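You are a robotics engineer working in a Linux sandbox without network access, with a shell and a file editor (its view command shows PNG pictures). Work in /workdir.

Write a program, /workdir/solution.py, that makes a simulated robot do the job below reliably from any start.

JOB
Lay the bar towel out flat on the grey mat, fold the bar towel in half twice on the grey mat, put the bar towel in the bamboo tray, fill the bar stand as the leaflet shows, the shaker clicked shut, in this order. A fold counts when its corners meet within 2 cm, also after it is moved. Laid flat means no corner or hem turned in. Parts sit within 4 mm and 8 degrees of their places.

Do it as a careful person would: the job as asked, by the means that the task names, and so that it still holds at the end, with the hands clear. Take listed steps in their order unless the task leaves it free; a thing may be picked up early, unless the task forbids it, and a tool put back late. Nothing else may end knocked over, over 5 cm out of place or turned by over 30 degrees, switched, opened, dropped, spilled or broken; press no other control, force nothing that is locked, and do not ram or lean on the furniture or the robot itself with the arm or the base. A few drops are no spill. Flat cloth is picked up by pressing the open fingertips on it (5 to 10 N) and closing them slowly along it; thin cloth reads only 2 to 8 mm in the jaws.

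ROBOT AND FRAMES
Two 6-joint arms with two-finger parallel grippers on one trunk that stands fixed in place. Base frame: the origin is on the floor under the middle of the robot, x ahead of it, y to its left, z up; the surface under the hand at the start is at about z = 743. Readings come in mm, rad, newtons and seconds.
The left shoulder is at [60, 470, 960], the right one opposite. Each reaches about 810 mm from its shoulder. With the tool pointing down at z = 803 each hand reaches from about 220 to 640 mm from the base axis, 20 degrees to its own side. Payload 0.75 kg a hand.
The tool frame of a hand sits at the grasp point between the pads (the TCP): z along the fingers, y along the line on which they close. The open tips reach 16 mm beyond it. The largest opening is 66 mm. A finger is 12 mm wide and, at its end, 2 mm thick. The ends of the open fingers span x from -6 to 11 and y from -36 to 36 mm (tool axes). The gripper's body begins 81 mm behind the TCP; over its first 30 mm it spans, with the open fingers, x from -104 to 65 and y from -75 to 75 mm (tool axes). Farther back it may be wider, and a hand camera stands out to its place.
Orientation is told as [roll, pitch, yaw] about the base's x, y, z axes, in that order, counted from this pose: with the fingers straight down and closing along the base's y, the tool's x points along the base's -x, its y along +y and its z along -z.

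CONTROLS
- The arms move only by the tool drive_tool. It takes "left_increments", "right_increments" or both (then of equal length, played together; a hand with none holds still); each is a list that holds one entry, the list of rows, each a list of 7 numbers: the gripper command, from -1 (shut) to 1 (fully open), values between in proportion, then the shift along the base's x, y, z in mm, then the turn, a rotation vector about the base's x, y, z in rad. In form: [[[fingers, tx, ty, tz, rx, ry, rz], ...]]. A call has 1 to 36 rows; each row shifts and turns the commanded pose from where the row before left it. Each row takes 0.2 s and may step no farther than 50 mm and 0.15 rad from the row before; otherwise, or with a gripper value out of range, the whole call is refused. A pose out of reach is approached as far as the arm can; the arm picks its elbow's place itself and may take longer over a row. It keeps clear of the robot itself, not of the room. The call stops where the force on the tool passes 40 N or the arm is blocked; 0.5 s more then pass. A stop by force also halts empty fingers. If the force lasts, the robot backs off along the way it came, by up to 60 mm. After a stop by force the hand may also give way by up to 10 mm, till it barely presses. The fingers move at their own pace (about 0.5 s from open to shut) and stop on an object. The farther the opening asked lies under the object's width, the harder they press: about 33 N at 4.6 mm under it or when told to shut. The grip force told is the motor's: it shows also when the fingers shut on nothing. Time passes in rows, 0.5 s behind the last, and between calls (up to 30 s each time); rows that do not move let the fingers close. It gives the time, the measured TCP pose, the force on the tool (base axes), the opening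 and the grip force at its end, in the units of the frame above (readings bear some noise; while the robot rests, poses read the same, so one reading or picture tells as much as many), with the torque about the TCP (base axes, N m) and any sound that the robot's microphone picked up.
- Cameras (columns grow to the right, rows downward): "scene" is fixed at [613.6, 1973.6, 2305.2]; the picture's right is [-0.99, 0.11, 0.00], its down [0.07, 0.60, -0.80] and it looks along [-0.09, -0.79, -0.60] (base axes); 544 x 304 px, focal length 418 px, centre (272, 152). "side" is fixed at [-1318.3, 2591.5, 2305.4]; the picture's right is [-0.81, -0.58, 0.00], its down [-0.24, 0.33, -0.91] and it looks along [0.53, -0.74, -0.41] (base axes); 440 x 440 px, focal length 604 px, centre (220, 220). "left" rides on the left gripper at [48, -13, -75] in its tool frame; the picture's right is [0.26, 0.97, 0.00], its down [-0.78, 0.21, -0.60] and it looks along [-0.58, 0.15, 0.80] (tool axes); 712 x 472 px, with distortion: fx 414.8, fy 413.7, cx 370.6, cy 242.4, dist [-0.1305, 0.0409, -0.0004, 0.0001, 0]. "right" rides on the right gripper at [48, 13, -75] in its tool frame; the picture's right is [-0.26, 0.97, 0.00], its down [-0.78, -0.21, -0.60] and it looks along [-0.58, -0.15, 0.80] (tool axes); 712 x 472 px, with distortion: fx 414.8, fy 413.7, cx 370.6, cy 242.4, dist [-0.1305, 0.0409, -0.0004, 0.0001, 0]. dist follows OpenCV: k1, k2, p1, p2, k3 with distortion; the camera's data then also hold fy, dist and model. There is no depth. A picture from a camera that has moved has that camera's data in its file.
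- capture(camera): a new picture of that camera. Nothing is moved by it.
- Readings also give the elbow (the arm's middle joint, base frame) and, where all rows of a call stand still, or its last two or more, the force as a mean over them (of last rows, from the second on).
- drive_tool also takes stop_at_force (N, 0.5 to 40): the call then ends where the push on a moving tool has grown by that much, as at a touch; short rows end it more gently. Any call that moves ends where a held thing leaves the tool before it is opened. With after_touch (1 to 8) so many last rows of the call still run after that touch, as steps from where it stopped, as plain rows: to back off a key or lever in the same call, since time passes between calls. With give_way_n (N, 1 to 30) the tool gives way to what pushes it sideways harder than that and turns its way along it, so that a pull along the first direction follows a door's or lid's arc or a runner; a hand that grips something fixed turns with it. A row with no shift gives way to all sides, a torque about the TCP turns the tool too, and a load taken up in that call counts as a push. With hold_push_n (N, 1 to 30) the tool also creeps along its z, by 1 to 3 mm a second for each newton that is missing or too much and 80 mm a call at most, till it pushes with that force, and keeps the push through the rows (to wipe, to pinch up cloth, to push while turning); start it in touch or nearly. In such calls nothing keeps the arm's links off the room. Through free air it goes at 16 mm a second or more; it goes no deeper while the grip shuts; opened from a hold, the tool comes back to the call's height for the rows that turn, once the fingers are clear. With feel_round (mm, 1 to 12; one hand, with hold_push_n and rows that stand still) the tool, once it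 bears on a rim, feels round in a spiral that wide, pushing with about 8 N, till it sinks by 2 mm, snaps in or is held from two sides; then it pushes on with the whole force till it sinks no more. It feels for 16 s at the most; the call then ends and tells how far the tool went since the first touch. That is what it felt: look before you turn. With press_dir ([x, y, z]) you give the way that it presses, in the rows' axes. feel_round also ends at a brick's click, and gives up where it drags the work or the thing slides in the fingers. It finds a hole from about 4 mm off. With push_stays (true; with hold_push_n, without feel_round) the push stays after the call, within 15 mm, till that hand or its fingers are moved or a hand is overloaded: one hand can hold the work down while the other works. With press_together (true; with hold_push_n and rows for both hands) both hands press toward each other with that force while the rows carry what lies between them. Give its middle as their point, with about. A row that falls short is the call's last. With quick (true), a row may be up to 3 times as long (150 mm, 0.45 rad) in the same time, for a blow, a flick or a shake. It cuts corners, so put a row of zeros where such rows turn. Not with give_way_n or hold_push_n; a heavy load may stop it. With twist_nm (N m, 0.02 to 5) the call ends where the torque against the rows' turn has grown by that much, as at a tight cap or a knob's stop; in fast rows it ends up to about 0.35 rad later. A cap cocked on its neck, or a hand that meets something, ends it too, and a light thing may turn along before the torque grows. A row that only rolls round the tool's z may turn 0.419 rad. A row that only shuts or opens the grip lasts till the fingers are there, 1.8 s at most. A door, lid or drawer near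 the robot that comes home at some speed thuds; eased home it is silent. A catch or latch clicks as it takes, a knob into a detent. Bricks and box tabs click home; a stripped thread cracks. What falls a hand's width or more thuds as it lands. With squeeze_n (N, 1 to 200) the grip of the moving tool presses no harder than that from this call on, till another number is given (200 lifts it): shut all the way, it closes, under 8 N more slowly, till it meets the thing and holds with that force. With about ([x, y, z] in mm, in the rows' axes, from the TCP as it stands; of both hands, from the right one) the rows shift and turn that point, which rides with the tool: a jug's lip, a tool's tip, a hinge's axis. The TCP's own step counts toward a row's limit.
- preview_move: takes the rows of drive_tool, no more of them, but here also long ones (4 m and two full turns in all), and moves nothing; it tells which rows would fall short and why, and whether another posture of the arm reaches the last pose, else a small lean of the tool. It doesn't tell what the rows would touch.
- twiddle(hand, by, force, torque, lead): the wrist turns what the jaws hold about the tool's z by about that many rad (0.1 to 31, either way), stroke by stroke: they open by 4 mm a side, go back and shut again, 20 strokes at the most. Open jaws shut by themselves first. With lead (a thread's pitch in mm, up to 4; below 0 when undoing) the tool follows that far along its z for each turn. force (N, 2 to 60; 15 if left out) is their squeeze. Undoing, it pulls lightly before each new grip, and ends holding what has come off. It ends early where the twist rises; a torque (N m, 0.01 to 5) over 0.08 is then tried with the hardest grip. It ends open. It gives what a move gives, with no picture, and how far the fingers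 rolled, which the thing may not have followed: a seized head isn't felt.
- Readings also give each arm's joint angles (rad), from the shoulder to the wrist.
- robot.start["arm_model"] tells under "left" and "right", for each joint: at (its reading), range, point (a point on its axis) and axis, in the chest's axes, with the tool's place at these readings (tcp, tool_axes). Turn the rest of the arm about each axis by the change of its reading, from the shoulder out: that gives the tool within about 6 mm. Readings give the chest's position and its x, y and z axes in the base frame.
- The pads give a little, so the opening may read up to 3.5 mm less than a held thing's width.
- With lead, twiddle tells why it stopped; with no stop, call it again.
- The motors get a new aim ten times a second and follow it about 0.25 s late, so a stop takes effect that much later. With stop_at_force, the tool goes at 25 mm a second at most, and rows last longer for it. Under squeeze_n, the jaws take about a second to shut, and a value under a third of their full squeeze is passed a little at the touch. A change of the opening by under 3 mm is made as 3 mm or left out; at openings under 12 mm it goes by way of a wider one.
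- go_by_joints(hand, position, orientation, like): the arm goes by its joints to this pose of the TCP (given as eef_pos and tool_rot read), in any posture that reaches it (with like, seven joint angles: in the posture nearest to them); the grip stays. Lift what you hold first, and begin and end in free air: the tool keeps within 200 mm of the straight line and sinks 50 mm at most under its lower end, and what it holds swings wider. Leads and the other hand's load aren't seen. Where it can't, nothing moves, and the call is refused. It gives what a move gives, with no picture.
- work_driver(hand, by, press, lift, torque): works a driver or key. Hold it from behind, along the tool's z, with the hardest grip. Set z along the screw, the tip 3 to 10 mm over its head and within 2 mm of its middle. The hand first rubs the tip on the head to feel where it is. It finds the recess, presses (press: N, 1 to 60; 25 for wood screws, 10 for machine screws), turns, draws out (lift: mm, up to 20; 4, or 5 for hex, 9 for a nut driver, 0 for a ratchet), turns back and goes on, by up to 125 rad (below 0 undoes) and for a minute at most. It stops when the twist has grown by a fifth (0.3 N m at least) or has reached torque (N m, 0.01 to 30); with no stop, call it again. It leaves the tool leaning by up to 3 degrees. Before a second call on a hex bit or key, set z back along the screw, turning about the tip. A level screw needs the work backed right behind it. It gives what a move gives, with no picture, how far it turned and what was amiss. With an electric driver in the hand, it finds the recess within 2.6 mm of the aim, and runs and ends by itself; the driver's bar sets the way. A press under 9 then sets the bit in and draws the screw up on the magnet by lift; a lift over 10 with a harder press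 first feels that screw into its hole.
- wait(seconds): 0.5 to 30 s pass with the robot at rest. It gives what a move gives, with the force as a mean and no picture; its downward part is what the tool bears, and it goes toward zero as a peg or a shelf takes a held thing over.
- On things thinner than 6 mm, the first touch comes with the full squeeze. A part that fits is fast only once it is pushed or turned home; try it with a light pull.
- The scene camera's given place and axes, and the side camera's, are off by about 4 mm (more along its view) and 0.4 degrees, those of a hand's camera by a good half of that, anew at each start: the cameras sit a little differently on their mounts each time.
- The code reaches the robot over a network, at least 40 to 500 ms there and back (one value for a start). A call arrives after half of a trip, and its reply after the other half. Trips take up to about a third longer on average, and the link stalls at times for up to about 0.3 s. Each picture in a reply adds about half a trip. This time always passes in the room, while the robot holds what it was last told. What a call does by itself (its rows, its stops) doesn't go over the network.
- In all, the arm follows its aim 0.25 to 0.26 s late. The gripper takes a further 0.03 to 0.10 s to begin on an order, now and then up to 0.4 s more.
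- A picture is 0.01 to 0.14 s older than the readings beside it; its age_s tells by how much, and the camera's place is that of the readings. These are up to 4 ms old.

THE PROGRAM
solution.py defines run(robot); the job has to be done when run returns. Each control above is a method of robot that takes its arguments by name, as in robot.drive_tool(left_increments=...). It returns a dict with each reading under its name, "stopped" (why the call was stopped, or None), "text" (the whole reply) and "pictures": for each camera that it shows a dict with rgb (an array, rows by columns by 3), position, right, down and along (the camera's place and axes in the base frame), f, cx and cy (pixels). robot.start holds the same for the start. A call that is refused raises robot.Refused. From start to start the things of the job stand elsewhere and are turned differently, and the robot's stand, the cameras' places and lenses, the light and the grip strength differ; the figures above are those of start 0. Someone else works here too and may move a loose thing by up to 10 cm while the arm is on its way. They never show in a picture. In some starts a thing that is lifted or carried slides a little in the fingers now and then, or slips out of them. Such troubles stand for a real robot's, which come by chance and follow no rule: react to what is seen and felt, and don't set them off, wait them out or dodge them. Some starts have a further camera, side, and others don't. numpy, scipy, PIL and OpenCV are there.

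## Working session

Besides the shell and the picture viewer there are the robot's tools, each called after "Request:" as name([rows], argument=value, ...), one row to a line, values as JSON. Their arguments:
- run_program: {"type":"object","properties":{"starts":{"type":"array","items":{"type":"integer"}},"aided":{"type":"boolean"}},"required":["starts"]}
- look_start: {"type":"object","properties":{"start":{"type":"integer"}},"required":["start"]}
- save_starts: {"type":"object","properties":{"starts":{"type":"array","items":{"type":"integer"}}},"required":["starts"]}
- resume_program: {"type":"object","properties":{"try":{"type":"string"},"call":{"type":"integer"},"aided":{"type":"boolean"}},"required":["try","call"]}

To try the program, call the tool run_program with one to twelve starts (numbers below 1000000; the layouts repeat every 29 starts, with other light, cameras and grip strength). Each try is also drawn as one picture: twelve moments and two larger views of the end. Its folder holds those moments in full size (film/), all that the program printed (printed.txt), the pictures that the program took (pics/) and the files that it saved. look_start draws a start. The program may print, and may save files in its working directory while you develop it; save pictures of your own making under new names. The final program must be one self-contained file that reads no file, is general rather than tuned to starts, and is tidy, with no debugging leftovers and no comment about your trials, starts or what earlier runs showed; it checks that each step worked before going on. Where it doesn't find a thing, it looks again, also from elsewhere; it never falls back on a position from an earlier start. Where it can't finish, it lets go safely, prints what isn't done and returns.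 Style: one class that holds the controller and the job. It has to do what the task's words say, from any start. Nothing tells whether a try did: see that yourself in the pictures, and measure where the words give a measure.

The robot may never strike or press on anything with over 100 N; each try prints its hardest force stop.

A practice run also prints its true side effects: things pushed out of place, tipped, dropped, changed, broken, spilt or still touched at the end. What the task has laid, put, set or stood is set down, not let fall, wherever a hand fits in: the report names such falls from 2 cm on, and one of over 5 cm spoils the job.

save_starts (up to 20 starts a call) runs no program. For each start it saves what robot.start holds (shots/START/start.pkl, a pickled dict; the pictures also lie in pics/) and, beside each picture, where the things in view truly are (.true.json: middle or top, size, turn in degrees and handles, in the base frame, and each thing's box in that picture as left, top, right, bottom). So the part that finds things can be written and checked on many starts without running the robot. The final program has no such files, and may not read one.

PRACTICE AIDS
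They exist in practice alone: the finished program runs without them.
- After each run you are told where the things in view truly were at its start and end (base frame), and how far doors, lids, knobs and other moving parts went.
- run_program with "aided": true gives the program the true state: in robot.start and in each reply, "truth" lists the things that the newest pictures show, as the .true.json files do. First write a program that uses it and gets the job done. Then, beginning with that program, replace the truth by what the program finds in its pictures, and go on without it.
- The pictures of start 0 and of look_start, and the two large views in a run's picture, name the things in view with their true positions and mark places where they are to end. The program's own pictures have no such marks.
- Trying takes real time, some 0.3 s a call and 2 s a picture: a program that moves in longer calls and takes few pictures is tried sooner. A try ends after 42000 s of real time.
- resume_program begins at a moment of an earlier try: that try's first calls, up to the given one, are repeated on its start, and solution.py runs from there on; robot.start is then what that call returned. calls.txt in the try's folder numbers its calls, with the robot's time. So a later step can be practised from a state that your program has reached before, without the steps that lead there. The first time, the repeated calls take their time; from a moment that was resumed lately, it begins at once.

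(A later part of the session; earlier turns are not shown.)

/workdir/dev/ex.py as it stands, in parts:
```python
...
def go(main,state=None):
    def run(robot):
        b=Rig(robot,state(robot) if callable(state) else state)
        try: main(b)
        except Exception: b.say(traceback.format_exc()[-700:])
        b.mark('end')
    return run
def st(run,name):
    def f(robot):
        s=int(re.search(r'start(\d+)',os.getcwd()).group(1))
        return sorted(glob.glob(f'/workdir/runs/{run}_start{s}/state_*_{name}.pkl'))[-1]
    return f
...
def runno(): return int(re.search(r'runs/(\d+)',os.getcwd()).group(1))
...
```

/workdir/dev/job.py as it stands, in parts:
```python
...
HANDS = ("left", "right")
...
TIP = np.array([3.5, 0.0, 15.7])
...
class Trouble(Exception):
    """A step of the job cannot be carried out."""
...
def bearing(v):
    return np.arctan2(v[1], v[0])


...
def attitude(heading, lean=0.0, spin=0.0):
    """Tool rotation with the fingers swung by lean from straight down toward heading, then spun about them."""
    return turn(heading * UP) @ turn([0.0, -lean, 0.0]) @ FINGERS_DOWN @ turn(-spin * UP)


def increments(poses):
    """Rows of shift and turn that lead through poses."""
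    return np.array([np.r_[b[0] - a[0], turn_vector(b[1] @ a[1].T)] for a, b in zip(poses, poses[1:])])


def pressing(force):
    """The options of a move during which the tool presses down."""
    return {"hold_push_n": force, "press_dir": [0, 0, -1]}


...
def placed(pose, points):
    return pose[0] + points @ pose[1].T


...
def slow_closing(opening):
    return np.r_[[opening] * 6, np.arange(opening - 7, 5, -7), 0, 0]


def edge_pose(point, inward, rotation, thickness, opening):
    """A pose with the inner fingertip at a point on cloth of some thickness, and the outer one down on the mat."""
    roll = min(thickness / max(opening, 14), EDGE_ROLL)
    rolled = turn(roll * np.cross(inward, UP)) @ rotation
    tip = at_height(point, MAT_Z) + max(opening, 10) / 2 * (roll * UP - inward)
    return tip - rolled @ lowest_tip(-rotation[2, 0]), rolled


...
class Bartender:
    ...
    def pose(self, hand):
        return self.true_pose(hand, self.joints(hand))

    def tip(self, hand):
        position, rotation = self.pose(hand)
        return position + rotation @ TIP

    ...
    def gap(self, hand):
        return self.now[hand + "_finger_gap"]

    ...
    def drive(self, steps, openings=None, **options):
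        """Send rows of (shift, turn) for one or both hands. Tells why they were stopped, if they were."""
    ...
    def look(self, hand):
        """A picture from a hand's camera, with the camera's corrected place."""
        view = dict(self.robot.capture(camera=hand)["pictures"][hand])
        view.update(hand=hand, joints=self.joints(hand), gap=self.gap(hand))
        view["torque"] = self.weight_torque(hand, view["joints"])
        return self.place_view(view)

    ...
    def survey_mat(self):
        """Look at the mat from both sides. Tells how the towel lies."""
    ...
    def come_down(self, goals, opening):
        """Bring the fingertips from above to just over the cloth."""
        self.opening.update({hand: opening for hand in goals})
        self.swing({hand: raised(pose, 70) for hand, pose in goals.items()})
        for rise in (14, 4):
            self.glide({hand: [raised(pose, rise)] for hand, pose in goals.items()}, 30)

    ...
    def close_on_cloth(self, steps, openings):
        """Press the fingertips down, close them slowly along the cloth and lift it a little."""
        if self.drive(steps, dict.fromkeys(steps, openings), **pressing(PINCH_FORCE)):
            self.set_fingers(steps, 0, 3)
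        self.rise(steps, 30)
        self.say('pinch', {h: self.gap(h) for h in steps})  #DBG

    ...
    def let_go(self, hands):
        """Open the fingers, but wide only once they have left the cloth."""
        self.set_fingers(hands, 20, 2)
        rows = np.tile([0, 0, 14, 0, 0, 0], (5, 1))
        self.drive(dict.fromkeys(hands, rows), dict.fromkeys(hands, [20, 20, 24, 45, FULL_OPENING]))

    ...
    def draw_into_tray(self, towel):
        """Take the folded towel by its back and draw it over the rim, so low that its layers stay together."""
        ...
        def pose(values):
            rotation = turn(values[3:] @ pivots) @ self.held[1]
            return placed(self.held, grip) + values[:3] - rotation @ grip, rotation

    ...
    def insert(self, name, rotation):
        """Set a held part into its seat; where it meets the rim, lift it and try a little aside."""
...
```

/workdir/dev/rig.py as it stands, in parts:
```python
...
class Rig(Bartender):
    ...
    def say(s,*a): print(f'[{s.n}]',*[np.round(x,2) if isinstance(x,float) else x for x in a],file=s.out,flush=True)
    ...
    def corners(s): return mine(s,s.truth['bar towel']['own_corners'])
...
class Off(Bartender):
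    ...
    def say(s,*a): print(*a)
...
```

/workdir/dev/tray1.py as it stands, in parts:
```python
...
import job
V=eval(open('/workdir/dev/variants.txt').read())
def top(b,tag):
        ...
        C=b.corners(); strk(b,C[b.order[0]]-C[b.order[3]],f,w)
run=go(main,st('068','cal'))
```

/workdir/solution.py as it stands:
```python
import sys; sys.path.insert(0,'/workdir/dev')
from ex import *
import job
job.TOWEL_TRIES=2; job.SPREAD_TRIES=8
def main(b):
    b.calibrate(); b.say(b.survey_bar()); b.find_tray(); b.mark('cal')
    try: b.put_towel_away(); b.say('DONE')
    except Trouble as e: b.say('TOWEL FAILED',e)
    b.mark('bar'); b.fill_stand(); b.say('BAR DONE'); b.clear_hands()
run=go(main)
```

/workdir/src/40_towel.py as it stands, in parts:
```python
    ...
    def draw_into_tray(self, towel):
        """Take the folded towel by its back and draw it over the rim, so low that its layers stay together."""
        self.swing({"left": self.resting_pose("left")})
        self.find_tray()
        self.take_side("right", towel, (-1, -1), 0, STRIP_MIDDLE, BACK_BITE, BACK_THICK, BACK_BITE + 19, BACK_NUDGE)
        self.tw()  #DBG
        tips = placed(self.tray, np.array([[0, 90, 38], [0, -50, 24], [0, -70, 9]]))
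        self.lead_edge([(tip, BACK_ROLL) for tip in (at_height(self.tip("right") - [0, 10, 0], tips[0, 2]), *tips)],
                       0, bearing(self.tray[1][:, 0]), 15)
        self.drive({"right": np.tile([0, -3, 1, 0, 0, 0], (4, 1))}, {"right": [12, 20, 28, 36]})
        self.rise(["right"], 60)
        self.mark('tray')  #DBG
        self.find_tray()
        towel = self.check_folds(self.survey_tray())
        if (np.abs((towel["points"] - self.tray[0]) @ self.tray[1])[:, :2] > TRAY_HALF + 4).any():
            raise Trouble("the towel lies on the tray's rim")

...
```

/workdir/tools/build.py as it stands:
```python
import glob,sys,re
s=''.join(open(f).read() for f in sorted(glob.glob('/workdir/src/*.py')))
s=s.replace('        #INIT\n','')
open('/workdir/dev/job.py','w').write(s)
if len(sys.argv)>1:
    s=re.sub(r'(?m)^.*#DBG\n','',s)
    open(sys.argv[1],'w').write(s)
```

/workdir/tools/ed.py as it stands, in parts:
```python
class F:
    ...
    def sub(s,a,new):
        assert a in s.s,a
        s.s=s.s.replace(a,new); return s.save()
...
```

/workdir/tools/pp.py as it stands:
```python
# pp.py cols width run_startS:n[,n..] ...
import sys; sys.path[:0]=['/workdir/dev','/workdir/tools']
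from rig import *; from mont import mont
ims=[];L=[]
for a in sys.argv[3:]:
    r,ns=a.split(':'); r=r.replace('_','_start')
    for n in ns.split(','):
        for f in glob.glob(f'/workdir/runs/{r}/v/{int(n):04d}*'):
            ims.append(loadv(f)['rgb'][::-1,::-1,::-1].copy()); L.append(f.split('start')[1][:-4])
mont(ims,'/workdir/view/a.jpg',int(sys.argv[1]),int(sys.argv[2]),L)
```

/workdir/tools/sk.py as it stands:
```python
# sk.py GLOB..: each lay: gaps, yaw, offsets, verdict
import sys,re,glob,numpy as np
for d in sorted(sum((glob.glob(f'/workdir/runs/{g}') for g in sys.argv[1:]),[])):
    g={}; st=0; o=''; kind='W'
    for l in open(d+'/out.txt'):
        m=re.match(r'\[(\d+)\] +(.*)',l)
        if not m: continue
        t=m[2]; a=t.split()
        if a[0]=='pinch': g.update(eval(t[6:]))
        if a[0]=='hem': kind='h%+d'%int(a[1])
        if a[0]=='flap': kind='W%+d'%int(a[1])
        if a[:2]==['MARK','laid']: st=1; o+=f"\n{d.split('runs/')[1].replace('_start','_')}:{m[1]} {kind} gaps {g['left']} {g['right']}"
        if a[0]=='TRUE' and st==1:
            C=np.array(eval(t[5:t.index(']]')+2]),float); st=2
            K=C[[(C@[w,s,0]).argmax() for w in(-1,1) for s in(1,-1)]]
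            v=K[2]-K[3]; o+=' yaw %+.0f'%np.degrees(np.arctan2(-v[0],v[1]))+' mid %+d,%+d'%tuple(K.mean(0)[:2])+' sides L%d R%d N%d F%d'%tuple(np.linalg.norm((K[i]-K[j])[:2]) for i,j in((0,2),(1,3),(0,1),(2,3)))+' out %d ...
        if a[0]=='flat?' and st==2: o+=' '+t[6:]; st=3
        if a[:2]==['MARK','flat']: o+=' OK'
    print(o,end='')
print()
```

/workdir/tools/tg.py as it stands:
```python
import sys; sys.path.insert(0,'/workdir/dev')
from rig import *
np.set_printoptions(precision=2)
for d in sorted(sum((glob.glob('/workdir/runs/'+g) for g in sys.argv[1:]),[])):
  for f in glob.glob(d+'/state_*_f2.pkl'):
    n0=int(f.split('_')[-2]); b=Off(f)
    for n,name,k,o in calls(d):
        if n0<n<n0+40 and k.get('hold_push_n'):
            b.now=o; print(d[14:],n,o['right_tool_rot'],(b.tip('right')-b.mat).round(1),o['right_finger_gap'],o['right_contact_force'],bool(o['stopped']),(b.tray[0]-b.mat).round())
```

View /workdir/view/a.jpg

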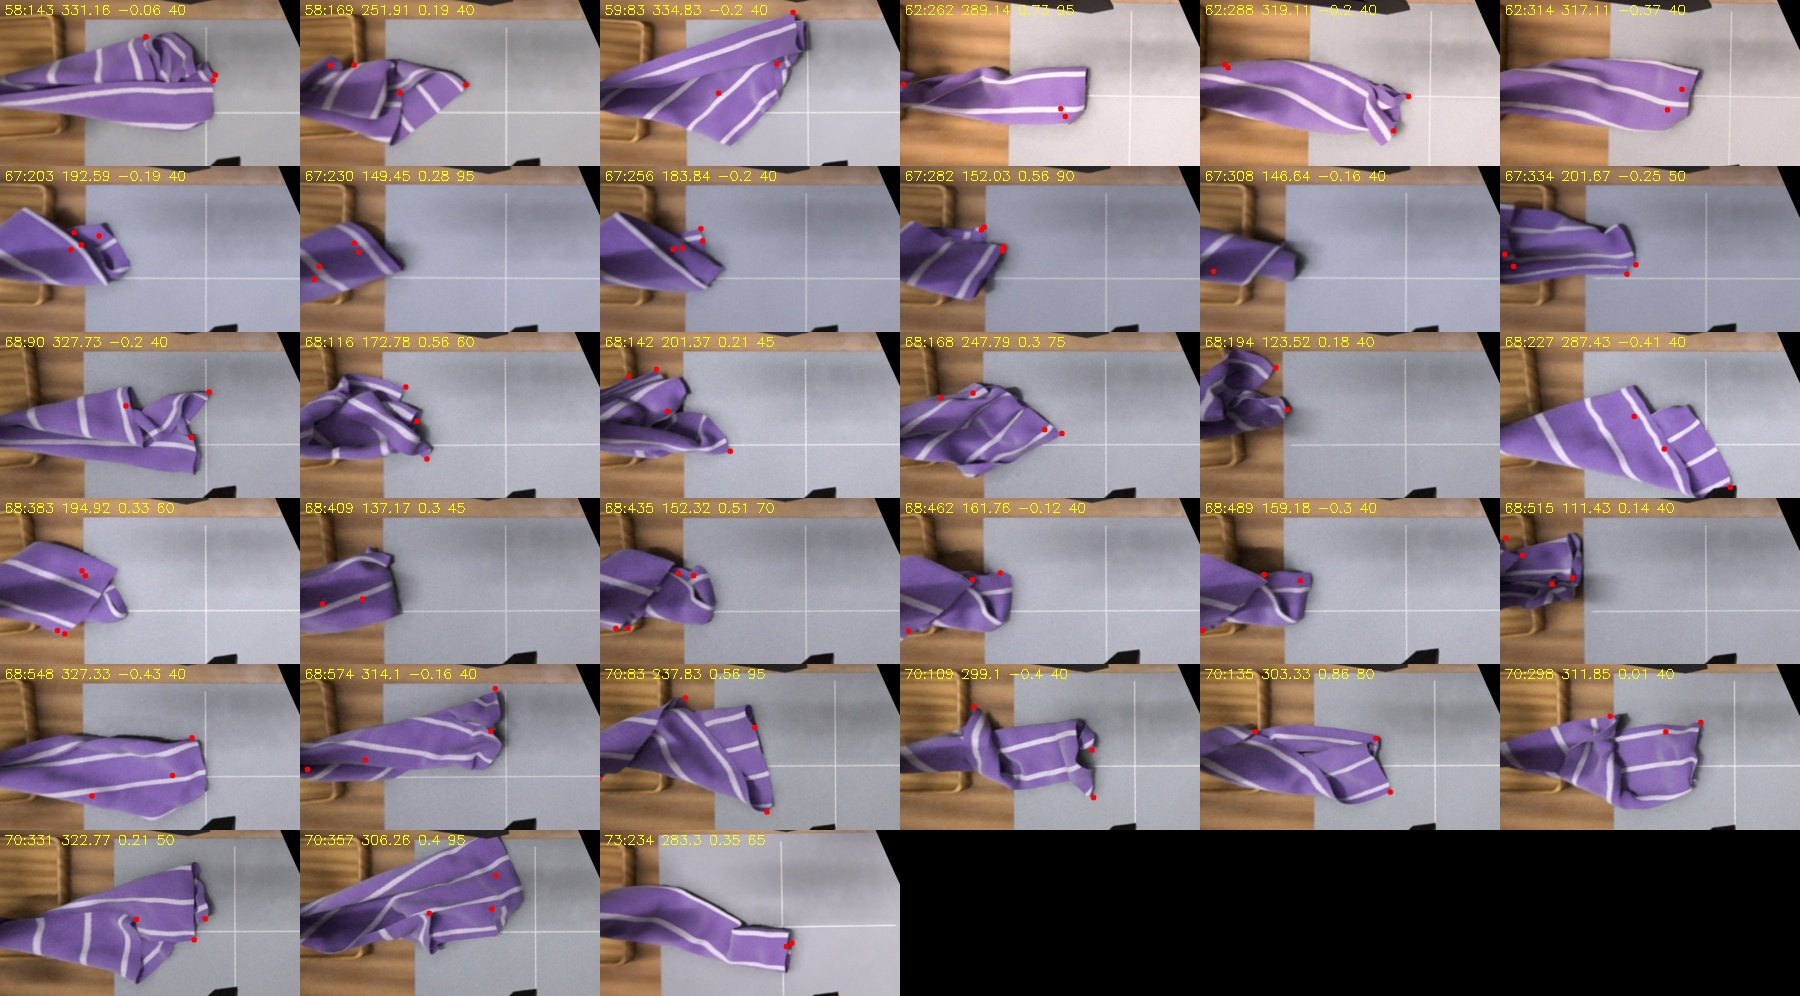

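```bash
cd /workdir
for s in 58 59 61 62 67 68 71 72 73; do echo -n "$s: "; grep -B3 'MARK tray' runs/081_start$s/out.txt | grep pinch | tr '\n' ' '; grep -A4 -e 'MARK f2' -e 'MARK tray' runs/081_start$s/out.txt | grep TRUE | cut -c14-100 | tr '\n' ' '; echo; done; python3 tools/tg.py '081_*'; python3 tools/pp.py 4 450 081_67:162,174,176 081_58:274,286,288 081_62:162,172 081_72:163,175 081_73:162,174
```

```text
58: [279] pinch {'right': 4.1}  [[-4, -12, 6], [-6, -7, 5], [-6, -8, 3], [-6, -5, 1]] 0.27 758.0   [[-24, -291, 10], [-24, -289, 8], [-23, -279, 6], [-22, -278, 4]] 0.26 773.0  
59: [212] pinch {'right': 11.1}  [[-14, -9, 4], [-15, -7, 3], [-12, -10, 5], [-16, -7, 5]] 0.27 759.0   [[-3, -324, 8], [-3, -324, 6], [-1, -326, 10], [-2, -326, 9]] 0.25 763.0  
61: [167] pinch {'right': 8.6}  [[-18, -7, 2], [-21, -4, 1], [-14, -10, 5], [-13, -6, 3]] 0.26 761.0   [[0, -324, 5], [-2, -324, 4], [3, -328, 8], [5, -327, 6]] 0.26 762.0  
62: [167] pinch {'right': 3.8}  [[28, -7, 2], [26, -5, 1], [30, 1, 9], [33, 6, 1]] 0.27 763.0   [[-2, -362, -1], [-3, -362, -2], [2, -367, 8], [2, -360, 1]] 0.25 771.0  
67: [167] pinch {'right': 3.9} [470] pinch {'right': 4.6}  [[-16, -6, 3], [-16, -6, 1], [-14, -14, 7], [-16, -11, 4]] 0.26 760.0   [[-2, -304, 6], [-1, -305, 4], [-2, -324, 9], [-2, -323, 7]] 0.27 767.0   [[-14, -8, 6], [-14, -5, 3], [-12, -12, 12], [-28, -13, 5]] 0.27 764.0   [[-6, -309, 13], [-5, -308, 10], [-6, -325, 9], [-10, -322, 8]] 0.26 766.0  
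68: [347] pinch {'right': 3.4}  [[-11, -19, 16], [-25, -44, 14], [-14, -8, 2], [-18, -6, 1]] 0.27 763.0   [[-15, -342, 21], [-27, -370, 15], [-12, -323, 5], [-13, -322, 4]] 0.26 768.0  
71: [341] pinch {'right': 8.3}  [[-8, -4, 1], [-5, -11, 3], [-8, -2, 6], [-7, -14, 8]] 0.26 764.0   [[-1, -314, 4], [0, -316, 5], [-2, -313, 10], [-1, -328, 13]] 0.27 766.0  
72: [168] pinch {'right': 7.9}  [[-10, -6, 1], [-8, -13, 2], [-4, 0, 1], [-1, -13, 8]] 0.27 763.0   [[-2, -335, 4], [-3, -336, 5], [1, -330, 7], [3, -350, 11]] 0.27 764.0  
73: [167] pinch {'right': 3.5}  [[21, -3, 8], [16, 1, 2], [30, -12, 6], [27, -8, 5]] 0.27 760.0   [[5, -286, 12], [3, -283, 5], [6, -300, 11], [5, -299, 8]] 0.26 770.0  
081_start58 278 [0.355, -0.005, -0.037] [ -57.6 -165.7    3.8] 4.1 [-0.9, -4.5, 6.3] False [ -66. -381.    3.]
081_start59 211 [0.365, 0.009, 0.011] [ -63.8 -173.7    3.1] 11.8 [-1.8, -7.1, 10.4] False [ -65. -413.    3.]
081_start61 166 [0.34, -0.014, 0.122] [ -73.8 -167.3    3.7] 10.6 [-3.4, -3.2, 2.2] False [ -78. -405.    3.]
081_start62 166 [0.38, -0.042, 0.023] [ -30.7 -152.5    2.2] 7.4 [-2.7, -4.7, 2.6] False [ -61. -431.    3.]
081_start67 469 [0.361, 0.047, 0.07] [ -64.8 -168.8    3.1] 6.9 [0.9, -6.6, 9.1] False [ -68. -407.    3.]
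081_start67 166 [0.365, 0.065, 0.098] [ -71.5 -169.8    2.2] 6.2 [-4.3, -7.0, 9.1] False [ -67. -403.    3.]
081_start68 346 [0.346, -0.019, 0.03] [ -71.2 -171.6    4.2] 6.6 [0.9, -6.5, 8.9] False [ -63. -425.    3.]
081_start71 340 [0.349, 0.002, 0.037] [ -59.8 -161.3    2.4] 8.5 [-2.9, -4.0, 3.7] False [ -64. -409.    3.]
081_start72 167 [0.309, -0.017, 0.085] [ -67.3 -157.6    2.1] 8.1 [-3.7, -4.0, 2.0] False [ -66. -429.    3.]
081_start73 166 [0.276, -0.023, 0.189] [ -39.7 -165.1    3.6] 4.8 [-0.3, -5.8, 7.9] False [ -48. -394.    3.]
```

View /workdir/view/a.jpg

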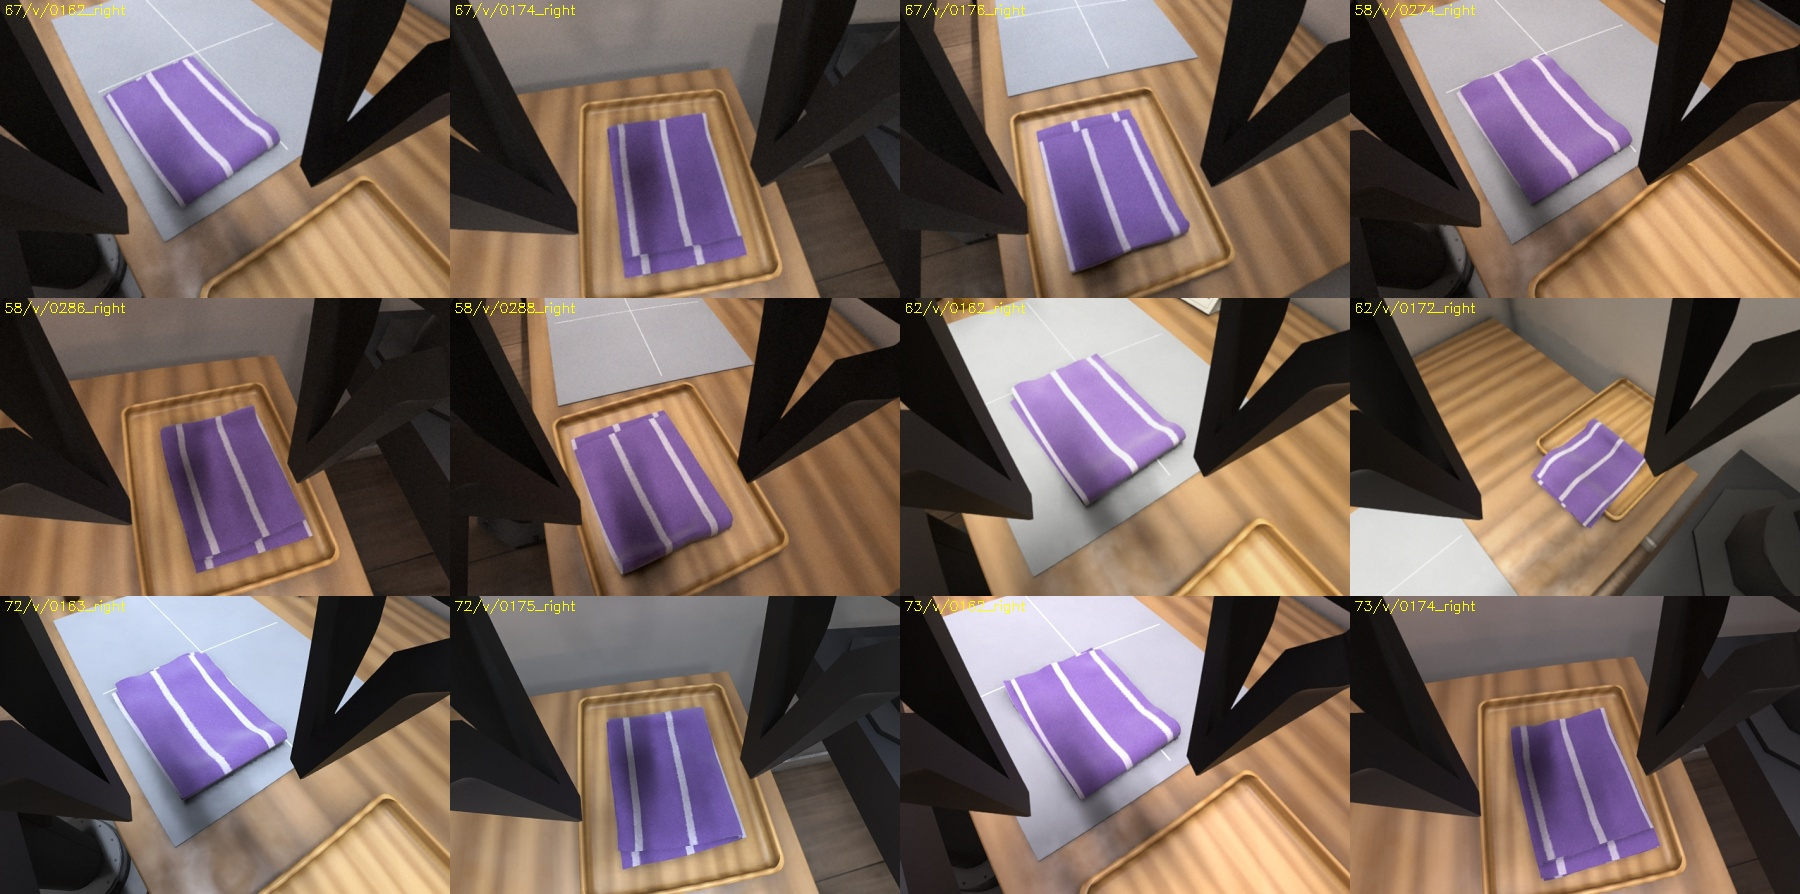

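```bash
cd /workdir && sed -n '150,158p' runs/081_start67/calls.txt | cut -c1-120; grep 'MARK f2' runs/081_start67/out.txt; python3 - <<'E'
import sys; sys.path.insert(0,'tools')
from ed import F
f=F('40_towel.py')
f.sub("[[0, 90, 38], [0, -50, 24], [0, -70, 9]]","[[0, 90, 70], [0, -35, 45], [0, -70, 12]]")
f.sub('self.tip("right") - [0, 10, 0], tips[0, 2]','self.tip("right") - [0, 5, 0], tips[0, 2]')
f.sub("draw it over the rim, so low that its layers stay together.","draw it over the rim, with its open end trailing.")
E
python3 tools/build.py; sed -i "s/st('068','cal')/st('081','cal')/" dev/tray1.py; cp dev/tray1.py solution.py
echo "{82:dict(BACK_NUDGE=12),83:dict(BACK_NUDGE=22),84:dict(BACK_NUDGE=30),85:dict(BACK_NUDGE=22,BACK_BITE=30)}" > dev/variants.txt
```

```text
150 252.0 s drive_tool
151 256.8 s drive_tool
152 256.8 s capture
153 258.2 s drive_tool
154 260.6 s drive_tool
155 264.4 s drive_tool
156 264.4 s capture
157 264.6 s capture
158 266.9 s drive_tool
[154] MARK f2 t 260.6
[457] MARK f2 t 865.3
```

Request:
resume_program(try="081_start67", call=155, aided=true)

```text
start 67: the program ran to its end; ended at 313 s after 24 calls; force stops 0; side effects: none; picture: runs/082_start67/film.png
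truly, at the start (base frame, mm): bar towel middle [655.0, -443.0, 762.0], its own corners [[687.0, -516.0, 741.0], [755.0, -463.0, 749.0], [722.0, -380.0, 741.0], [576.0, -517.0, 741.0]], 20% lying open; grey mat top [456.0, -30.0, 743.0], turned -90.0 degrees; towel tray top [390.0, -433.0, 746.0], turned -93.0 degrees; bamboo bar stand middle [623.0, 327.0, 755.0], turned -71.0 degrees; gold shaker tin middle [477.0, 483.0, 790.0], turned 171.0 degrees; gold jigger middle [407.0, 300.0, 777.0], turned -139.0 degrees; small bitters bottle middle [298.0, 330.0, 785.0], turned -141.0 degrees; wooden muddler middle [306.0, 410.0, 802.0], turned -61.0 degrees; gold strainer dome middle [427.0, 388.0, 764.0], turned 90.0 degrees; gold shaker cap middle [484.0, 257.0, 751.0], turned 93.0 degrees; bamboo tray middle [390.0, -433.0, 751.0], turned -93.0 degrees
truly, at the end (base frame, mm): bar towel middle [390.0, -432.0, 749.0], its own corners [[455.0, -332.0, 749.0], [455.0, -333.0, 747.0], [454.0, -353.0, 752.0], [454.0, -352.0, 750.0]], 27% lying open; grey mat top [456.0, -30.0, 743.0], turned -90.0 degrees; towel tray top [390.0, -437.0, 746.0], turned -92.0 degrees; bamboo bar stand middle [623.0, 327.0, 755.0], turned -71.0 degrees; gold shaker tin middle [477.0, 483.0, 790.0], turned 171.0 degrees; gold jigger middle [407.0, 300.0, 777.0], turned -139.0 degrees; small bitters bottle middle [298.0, 330.0, 785.0], turned -141.0 degrees; wooden muddler middle [306.0, 410.0, 802.0], turned -61.0 degrees; gold strainer dome middle [427.0, 388.0, 764.0], turned 90.0 degrees; gold shaker cap middle [484.0, 257.0, 751.0], turned 93.0 degrees; bamboo tray middle [390.0, -437.0, 751.0], turned -92.0 degrees
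```

Request:
resume_program(try="081_start67", call=155, aided=true)

```text
start 67: the program ran to its end; ended at 308 s after 24 calls; force stops 0; side effects: none; picture: runs/083_start67/film.png
truly, at the start (base frame, mm): bar towel middle [655.0, -443.0, 762.0], its own corners [[687.0, -516.0, 741.0], [755.0, -463.0, 749.0], [722.0, -380.0, 741.0], [576.0, -517.0, 741.0]], 20% lying open; grey mat top [456.0, -30.0, 743.0], turned -90.0 degrees; towel tray top [390.0, -433.0, 746.0], turned -93.0 degrees; bamboo bar stand middle [623.0, 327.0, 755.0], turned -71.0 degrees; gold shaker tin middle [477.0, 483.0, 790.0], turned 171.0 degrees; gold jigger middle [407.0, 300.0, 777.0], turned -139.0 degrees; small bitters bottle middle [298.0, 330.0, 785.0], turned -141.0 degrees; wooden muddler middle [306.0, 410.0, 802.0], turned -61.0 degrees; gold strainer dome middle [427.0, 388.0, 764.0], turned 90.0 degrees; gold shaker cap middle [484.0, 257.0, 751.0], turned 93.0 degrees; bamboo tray middle [390.0, -433.0, 751.0], turned -93.0 degrees
truly, at the end (base frame, mm): bar towel middle [394.0, -445.0, 750.0], its own corners [[464.0, -347.0, 749.0], [464.0, -348.0, 747.0], [463.0, -375.0, 753.0], [461.0, -371.0, 750.0]], 27% lying open; grey mat top [456.0, -30.0, 743.0], turned -90.0 degrees; towel tray top [390.0, -437.0, 746.0], turned -92.0 degrees; bamboo bar stand middle [623.0, 327.0, 755.0], turned -71.0 degrees; gold shaker tin middle [477.0, 483.0, 790.0], turned 171.0 degrees; gold jigger middle [407.0, 300.0, 777.0], turned -139.0 degrees; small bitters bottle middle [298.0, 330.0, 785.0], turned -141.0 degrees; wooden muddler middle [306.0, 410.0, 802.0], turned -61.0 degrees; gold strainer dome middle [427.0, 388.0, 764.0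], turned 90.0 degrees; gold shaker cap middle [484.0, 257.0, 751.0], turned 93.0 degrees; bamboo tray middle [390.0, -437.0, 751.0], turned -92.0 degrees
```

Request:
resume_program(try="081_start67", call=155, aided=true)

```text
start 67: the program ran to its end; ended at 308 s after 24 calls; force stops 0; side effects: none; picture: runs/084_start67/film.png
truly, at the start (base frame, mm): bar towel middle [655.0, -443.0, 762.0], its own corners [[687.0, -516.0, 741.0], [755.0, -463.0, 749.0], [722.0, -380.0, 741.0], [576.0, -517.0, 741.0]], 20% lying open; grey mat top [456.0, -30.0, 743.0], turned -90.0 degrees; towel tray top [390.0, -433.0, 746.0], turned -93.0 degrees; bamboo bar stand middle [623.0, 327.0, 755.0], turned -71.0 degrees; gold shaker tin middle [477.0, 483.0, 790.0], turned 171.0 degrees; gold jigger middle [407.0, 300.0, 777.0], turned -139.0 degrees; small bitters bottle middle [298.0, 330.0, 785.0], turned -141.0 degrees; wooden muddler middle [306.0, 410.0, 802.0], turned -61.0 degrees; gold strainer dome middle [427.0, 388.0, 764.0], turned 90.0 degrees; gold shaker cap middle [484.0, 257.0, 751.0], turned 93.0 degrees; bamboo tray middle [390.0, -433.0, 751.0], turned -93.0 degrees
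truly, at the end (base frame, mm): bar towel middle [398.0, -445.0, 750.0], its own corners [[465.0, -346.0, 749.0], [465.0, -347.0, 747.0], [463.0, -373.0, 753.0], [461.0, -365.0, 750.0]], 27% lying open; grey mat top [456.0, -30.0, 743.0], turned -90.0 degrees; towel tray top [390.0, -437.0, 746.0], turned -92.0 degrees; bamboo bar stand middle [623.0, 327.0, 755.0], turned -71.0 degrees; gold shaker tin middle [477.0, 483.0, 790.0], turned 171.0 degrees; gold jigger middle [407.0, 300.0, 777.0], turned -139.0 degrees; small bitters bottle middle [298.0, 330.0, 785.0], turned -141.0 degrees; wooden muddler middle [306.0, 410.0, 802.0], turned -61.0 degrees; gold strainer dome middle [427.0, 388.0, 764.0], turned 90.0 degrees; gold shaker cap middle [484.0, 257.0, 751.0], turned 93.0 degrees; bamboo tray middle [390.0, -437.0, 751.0], turned -92.0 degrees
```

Request:
resume_program(try="081_start67", call=155, aided=true)

```text
start 67: the program ran to its end; ended at 310 s after 24 calls; force stops 0; side effects: none; picture: runs/085_start67/film.png
truly, at the start (base frame, mm): bar towel middle [655.0, -443.0, 762.0], its own corners [[687.0, -516.0, 741.0], [755.0, -463.0, 749.0], [722.0, -380.0, 741.0], [576.0, -517.0, 741.0]], 20% lying open; grey mat top [456.0, -30.0, 743.0], turned -90.0 degrees; towel tray top [390.0, -433.0, 746.0], turned -93.0 degrees; bamboo bar stand middle [623.0, 327.0, 755.0], turned -71.0 degrees; gold shaker tin middle [477.0, 483.0, 790.0], turned 171.0 degrees; gold jigger middle [407.0, 300.0, 777.0], turned -139.0 degrees; small bitters bottle middle [298.0, 330.0, 785.0], turned -141.0 degrees; wooden muddler middle [306.0, 410.0, 802.0], turned -61.0 degrees; gold strainer dome middle [427.0, 388.0, 764.0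], turned 90.0 degrees; gold shaker cap middle [484.0, 257.0, 751.0], turned 93.0 degrees; bamboo tray middle [390.0, -433.0, 751.0], turned -93.0 degrees
truly, at the end (base frame, mm): bar towel middle [397.0, -435.0, 750.0], its own corners [[464.0, -334.0, 749.0], [464.0, -335.0, 747.0], [463.0, -368.0, 752.0], [460.0, -354.0, 751.0]], 28% lying open; grey mat top [456.0, -30.0, 743.0], turned -90.0 degrees; towel tray top [390.0, -437.0, 746.0], turned -92.0 degrees; bamboo bar stand middle [623.0, 327.0, 755.0], turned -71.0 degrees; gold shaker tin middle [477.0, 483.0, 790.0], turned 171.0 degrees; gold jigger middle [407.0, 300.0, 777.0], turned -139.0 degrees; small bitters bottle middle [298.0, 330.0, 785.0], turned -141.0 degrees; wooden muddler middle [306.0, 410.0, 802.0], turned -61.0 degrees; gold strainer dome middle [427.0, 388.0, 764.0], turned 90.0 degrees; gold shaker cap middle [484.0, 257.0, 751.0], turned 93.0 degrees; bamboo tray middle [390.0, -437.0, 751.0], turned -92.0 degrees
```

```bash
cd /workdir && cat runs/08[2345]_start67/out.txt | grep -v -e MARK -e TRUE -e 'tray 0' -e RECT | cut -c1-200
```

```text
[64] {'BACK_NUDGE': 12}
[67] mat +0,+0 +0,-4 +1,-8 | bottom [0. 0. 0.] gap 65.8
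[77] pinch {'right': 3.9}
[78] grip +0,+0 +1,-6 +2,-10 | bottom [0. 0. 0.] gap 3.9
[80] drawn +0,+0 -1,-18 -1,-20 | bottom [  14. -297.    3.] gap 3.9
[88] short [23, 14]
[88] the top layer of the folded towel falls short
[88] tray +0,+0 -1,-18 -1,-19 | bottom [  14. -297.    3.] gap 66.0
[64] {'BACK_NUDGE': 22}
[67] mat +0,+0 +0,-4 +1,-8 | bottom [0. 0. 0.] gap 65.8
[77] pinch {'right': 4.8}
[78] grip +0,+1 +0,-8 +4,-15 | bottom [0. 2. 0.] gap 4.8
[80] drawn +0,+0 -3,-23 -1,-27 | bottom [  23. -311.    3.] gap 3.9
[88] short [33, 21]
[88] the top layer of the folded towel falls short
[88] tray +0,+0 -3,-22 -1,-26 | bottom [  23. -312.    3.] gap 66.0
[64] {'BACK_NUDGE': 30}
[67] mat +0,+0 +0,-4 +1,-8 | bottom [0. 0. 0.] gap 65.8
[77] pinch {'right': 3.9}
[78] grip +0,+0 +0,-6 +3,-17 | bottom [0. 9. 0.] gap 3.9
[80] drawn +0,+0 -4,-17 -2,-25 | bottom [  24. -311.    3.] gap 3.5
[88] short [30, 20]
[88] the top layer of the folded towel falls short
[88] tray +0,+0 -4,-17 -2,-25 | bottom [  24. -311.    3.] gap 66.0
[64] {'BACK_NUDGE': 22, 'BACK_BITE': 30}
[67] mat +0,+0 +0,-4 +1,-8 | bottom [0. 0. 0.] gap 65.8
[77] pinch {'right': 7.6}
[78] grip +0,+1 +0,-5 +3,-15 | bottom [0. 7. 0.] gap 7.6
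[80] drawn +0,+0 -4,-19 -2,-33 | bottom [  23. -299.    3.] gap 7.4
[88] short [38, 27]
[88] the top layer of the folded towel falls short
[88] tray +0,+0 -4,-18 -1,-32 | bottom [  23. -299.    3.] gap 65.8
```

```bash
cd /workdir
cat > dev/tray2.py <<'E'
import sys; sys.path.insert(0,'/workdir/dev')
from ex import *
import job
V=eval(open('/workdir/dev/variants.txt').read())
def top(b,tag):
    C=b.corners(); i=b.order
    b.say(tag,*['%+d,%+d'%tuple(C[j][:2]-C[i[0]][:2]) for j in i[1:]],'| bottom',(C[i[0]]-b.c0).round(),'gap',b.gap('right'),b.truth['bar towel']['top_z'])
def main(b):
    v=V[runno()]; b.say(v); job.EDGE_ROLL=0.7
    for k,x in v.items(): setattr(job,k,x)
    b.opening=dict.fromkeys(HANDS,66.)
    t=b.survey_mat(); C=b.corners(); b.order=np.argsort(C[:,2]); b.c0=C[b.order[0]]; top(b,'mat')
    b.tw=lambda:None; o=b.lead_edge
    def le(*a,**k):
        b.look('right'); top(b,'grip'); o(*a,**k); b.look('right'); top(b,'drawn')
    def te(hand,point,along,inward,*a):
        edge=point-job.BACK_BITE*inward; P=v['P']; e=P[-1]
        P=[P[0]]*4+P+[(e[0],min(e[1],.35*max(w,14)),w) for w in slow_closing(e[2])[5:]]
        path=[edge_pose(edge+x*inward,inward,attitude(bearing(along),0),z,w) for x,z,w in P]; W=np.array([p[2] for p in P],float); I=increments(path); k=4+len(v['P'])
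        b.come_down({hand:path[0]},W[0]); b.look(hand)
        b.drive({hand:I[:k]},{hand:W[1:k+1]},**pressing(job.PINCH_FORCE)); b.look(hand); top(b,'rolled')
        b.say('inner',placed(b.pose(hand),TIP+[0,b.gap(hand)/2,0])-edge)
        b.close_on_cloth({hand:I[k:]},W[k+1:])
        if b.gap(hand)>1: return True
        b.let_go([hand]); b.look(hand); raise Trouble('missed')
    b.lead_edge=le; b.mark=lambda n:None; b.take_edge=te
    try: b.draw_into_tray(t)
    except Trouble as e: b.say(e)
    top(b,'tray')
run=go(main,lambda r:st('068' if 'start63' in os.getcwd() else '081','cal')(r))
E
cp dev/tray2.py solution.py
echo "{86:dict(P=[(8,24,40),(16,20,42),(24,15,45),(31,10,48),(36,6,50)]),87:dict(P=[(8,24,40),(16,20,42),(24,15,45),(31,10,48),(36,6,50)]),88:dict(P=[(22,14,41)])}" > dev/variants.txt
```

```text
(no output)
```

Request:
resume_program(try="081_start67", call=155, aided=true)

```text
start 67: the program ran to its end; ended at 320 s after 28 calls; force stops 1, the hardest at 53 N; side effects: none; picture: runs/086_start67/film.png
truly, at the start (base frame, mm): bar towel middle [655.0, -443.0, 762.0], its own corners [[687.0, -516.0, 741.0], [755.0, -463.0, 749.0], [722.0, -380.0, 741.0], [576.0, -517.0, 741.0]], 20% lying open; grey mat top [456.0, -30.0, 743.0], turned -90.0 degrees; towel tray top [390.0, -433.0, 746.0], turned -93.0 degrees; bamboo bar stand middle [623.0, 327.0, 755.0], turned -71.0 degrees; gold shaker tin middle [477.0, 483.0, 790.0], turned 171.0 degrees; gold jigger middle [407.0, 300.0, 777.0], turned -139.0 degrees; small bitters bottle middle [298.0, 330.0, 785.0], turned -141.0 degrees; wooden muddler middle [306.0, 410.0, 802.0], turned -61.0 degrees; gold strainer dome middle [427.0, 388.0, 764.0], turned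 90.0 degrees; gold shaker cap middle [484.0, 257.0, 751.0], turned 93.0 degrees; bamboo tray middle [390.0, -433.0, 751.0], turned -93.0 degrees
truly, at the end (base frame, mm): bar towel middle [393.0, -430.0, 749.0], its own corners [[457.0, -328.0, 749.0], [458.0, -328.0, 747.0], [461.0, -360.0, 752.0], [461.0, -354.0, 751.0]], 28% lying open; grey mat top [456.0, -30.0, 743.0], turned -90.0 degrees; towel tray top [390.0, -437.0, 746.0], turned -92.0 degrees; bamboo bar stand middle [623.0, 327.0, 755.0], turned -71.0 degrees; gold shaker tin middle [477.0, 483.0, 790.0], turned 171.0 degrees; gold jigger middle [407.0, 300.0, 777.0], turned -139.0 degrees; small bitters bottle middle [298.0, 330.0, 785.0], turned -141.0 degrees; wooden muddler middle [306.0, 410.0, 802.0], turned -61.0 degrees; gold strainer dome middle [427.0, 388.0, 764.0], turned 90.0 degrees; gold shaker cap middle [484.0, 257.0, 751.0], turned 93.0 degrees; bamboo tray middle [390.0, -437.0, 751.0], turned -92.0 degrees
```

Request:
resume_program(try="070_start63", call=204, aided=true)

```text
start 63: the program ran to its end; ended at 425 s after 27 calls; force stops 0; side effects: none; picture: runs/087_start63/film.png
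truly, at the start (base frame, mm): bar towel middle [648.0, -414.0, 763.0], its own corners [[668.0, -487.0, 741.0], [753.0, -436.0, 752.0], [682.0, -336.0, 747.0], [584.0, -461.0, 741.0]], 17% lying open; grey mat top [456.0, -30.0, 743.0], turned -90.0 degrees; towel tray top [393.0, -449.0, 746.0], turned -91.0 degrees; bamboo bar stand middle [605.0, 335.0, 755.0], turned 99.0 degrees; gold shaker tin middle [467.0, 451.0, 790.0], turned -12.0 degrees; gold jigger middle [337.0, 256.0, 777.0], turned -60.0 degrees; small bitters bottle middle [395.0, 447.0, 785.0], turned 121.0 degrees; wooden muddler middle [410.0, 381.0, 802.0], turned -84.0 degrees; gold strainer dome middle [499.0, 337.0, 764.0], turned -81.0 degrees; gold shaker cap middle [308.0, 390.0, 751.0], turned 180.0 degrees
truly, at the end (base frame, mm): bar towel middle [391.0, -434.0, 750.0], its own corners [[444.0, -332.0, 748.0], [443.0, -331.0, 747.0], [457.0, -362.0, 750.0], [439.0, -334.0, 756.0]], 28% lying open; grey mat top [456.0, -30.0, 743.0], turned -90.0 degrees; towel tray top [393.0, -449.0, 746.0], turned -91.0 degrees; bamboo bar stand middle [605.0, 335.0, 755.0], turned 99.0 degrees; gold shaker tin middle [467.0, 451.0, 790.0], turned -12.0 degrees; gold jigger middle [337.0, 256.0, 777.0], turned -60.0 degrees; small bitters bottle middle [395.0, 447.0, 785.0], turned 121.0 degrees; wooden muddler middle [410.0, 381.0, 802.0], turned -84.0 degrees; gold strainer dome middle [499.0, 337.0, 764.0], turned -81.0 degrees; gold shaker cap middle [308.0, 390.0, 751.0], turned 180.0 degrees; bamboo tray middle [393.0, -449.0, 751.0], turned -91.0 degrees
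```

Request:
resume_program(try="081_start67", call=155, aided=true)

```text
start 67: the program ran to its end; ended at 314 s after 27 calls; force stops 0; side effects: none; picture: runs/088_start67/film.png
truly, at the start (base frame, mm): bar towel middle [655.0, -443.0, 762.0], its own corners [[687.0, -516.0, 741.0], [755.0, -463.0, 749.0], [722.0, -380.0, 741.0], [576.0, -517.0, 741.0]], 20% lying open; grey mat top [456.0, -30.0, 743.0], turned -90.0 degrees; towel tray top [390.0, -433.0, 746.0], turned -93.0 degrees; bamboo bar stand middle [623.0, 327.0, 755.0], turned -71.0 degrees; gold shaker tin middle [477.0, 483.0, 790.0], turned 171.0 degrees; gold jigger middle [407.0, 300.0, 777.0], turned -139.0 degrees; small bitters bottle middle [298.0, 330.0, 785.0], turned -141.0 degrees; wooden muddler middle [306.0, 410.0, 802.0], turned -61.0 degrees; gold strainer dome middle [427.0, 388.0, 764.0], turned 90.0 degrees; gold shaker cap middle [484.0, 257.0, 751.0], turned 93.0 degrees; bamboo tray middle [390.0, -433.0, 751.0], turned -93.0 degrees
truly, at the end (base frame, mm): bar towel middle [400.0, -431.0, 750.0], its own corners [[464.0, -334.0, 749.0], [464.0, -335.0, 747.0], [470.0, -356.0, 751.0], [470.0, -356.0, 749.0]], 27% lying open; grey mat top [456.0, -30.0, 743.0], turned -90.0 degrees; towel tray top [390.0, -437.0, 746.0], turned -92.0 degrees; bamboo bar stand middle [623.0, 327.0, 755.0], turned -71.0 degrees; gold shaker tin middle [477.0, 483.0, 790.0], turned 171.0 degrees; gold jigger middle [407.0, 300.0, 777.0], turned -139.0 degrees; small bitters bottle middle [298.0, 330.0, 785.0], turned -141.0 degrees; wooden muddler middle [306.0, 410.0, 802.0], turned -61.0 degrees; gold strainer dome middle [427.0, 388.0, 764.0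], turned 90.0 degrees; gold shaker cap middle [484.0, 257.0, 751.0], turned 93.0 degrees; bamboo tray middle [390.0, -437.0, 751.0], turned -92.0 degrees
```

```bash
cd /workdir && cat runs/08[678]_start*/out.txt | grep -v -e MARK -e TRUE -e 'tray 0' -e RECT | cut -c1-200; python3 tools/pp.py 4 450 086_67:76,78,81,83 087_63:76,78,81,83 088_67:76,78,81,83
```

```text
[64] {'P': [(8, 24, 40), (16, 20, 42), (24, 15, 45), (31, 10, 48), (36, 6, 50)]}
[67] mat +0,+0 +0,-4 +1,-8 | bottom [0. 0. 0.] gap 65.8 760.0
[78] rolled +0,+0 +0,-4 +1,-8 | bottom [0. 0. 0.] gap 50.6 760.0
[78] inner [ 0.1 24.8  5.6]
[81] pinch {'right': 3.9}
[82] grip +1,-3 +5,-28 +6,-31 | bottom [ -0. -12.   0.] gap 3.9 776.0
[84] drawn +0,+0 +2,-27 +2,-28 | bottom [  16. -290.    3.] gap 3.9 776.0
[92] the corners of the folded towel do not meet
[92] tray +0,+0 +2,-26 +2,-32 | bottom [  17. -292.    3.] gap 66.0 765.0
[64] {'P': [(8, 24, 40), (16, 20, 42), (24, 15, 45), (31, 10, 48), (36, 6, 50)]}
[67] mat -2,+3 -2,+0 -1,-3 | bottom [0. 0. 0.] gap 66.0 760.0
[78] rolled -2,+3 -2,+0 -1,-3 | bottom [0. 0. 0.] gap 50.2 760.0
[78] inner [-0.4 25.9  4.2]
[80] pinch {'right': 2.0}
[81] grip -2,+3 +0,+0 +3,-14 | bottom [0. 0. 0.] gap 2.0 772.0
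[83] drawn +0,+1 -5,-2 +10,-31 | bottom [  -0. -292.    3.] gap 2.0 779.0
[91] short [30, 22]
[91] the top layer of the folded towel falls short
[91] tray +0,+1 -5,-1 +12,-30 | bottom [  -0. -292.    3.] gap 66.0 767.0
[64] {'P': [(22, 14, 41)]}
[67] mat +0,+0 +0,-4 +1,-8 | bottom [0. 0. 0.] gap 65.8 760.0
[78] rolled +0,+0 +0,-4 +1,-8 | bottom [0. 0. 0.] gap 40.7 760.0
[78] inner [-1.2 21.3 13.4]
[80] pinch {'right': 2.8}
[81] grip +0,+0 +6,-18 +8,-22 | bottom [0. 0. 0.] gap 2.8 785.0
[83] drawn +0,+0 +5,-21 +5,-21 | bottom [  23. -299.    3.] gap 2.8 793.0
[91] short [23, 14]
[91] the top layer of the folded towel falls short
[91] tray +0,+0 +5,-21 +5,-21 | bottom [  23. -299.    3.] gap 65.5 764.0
```

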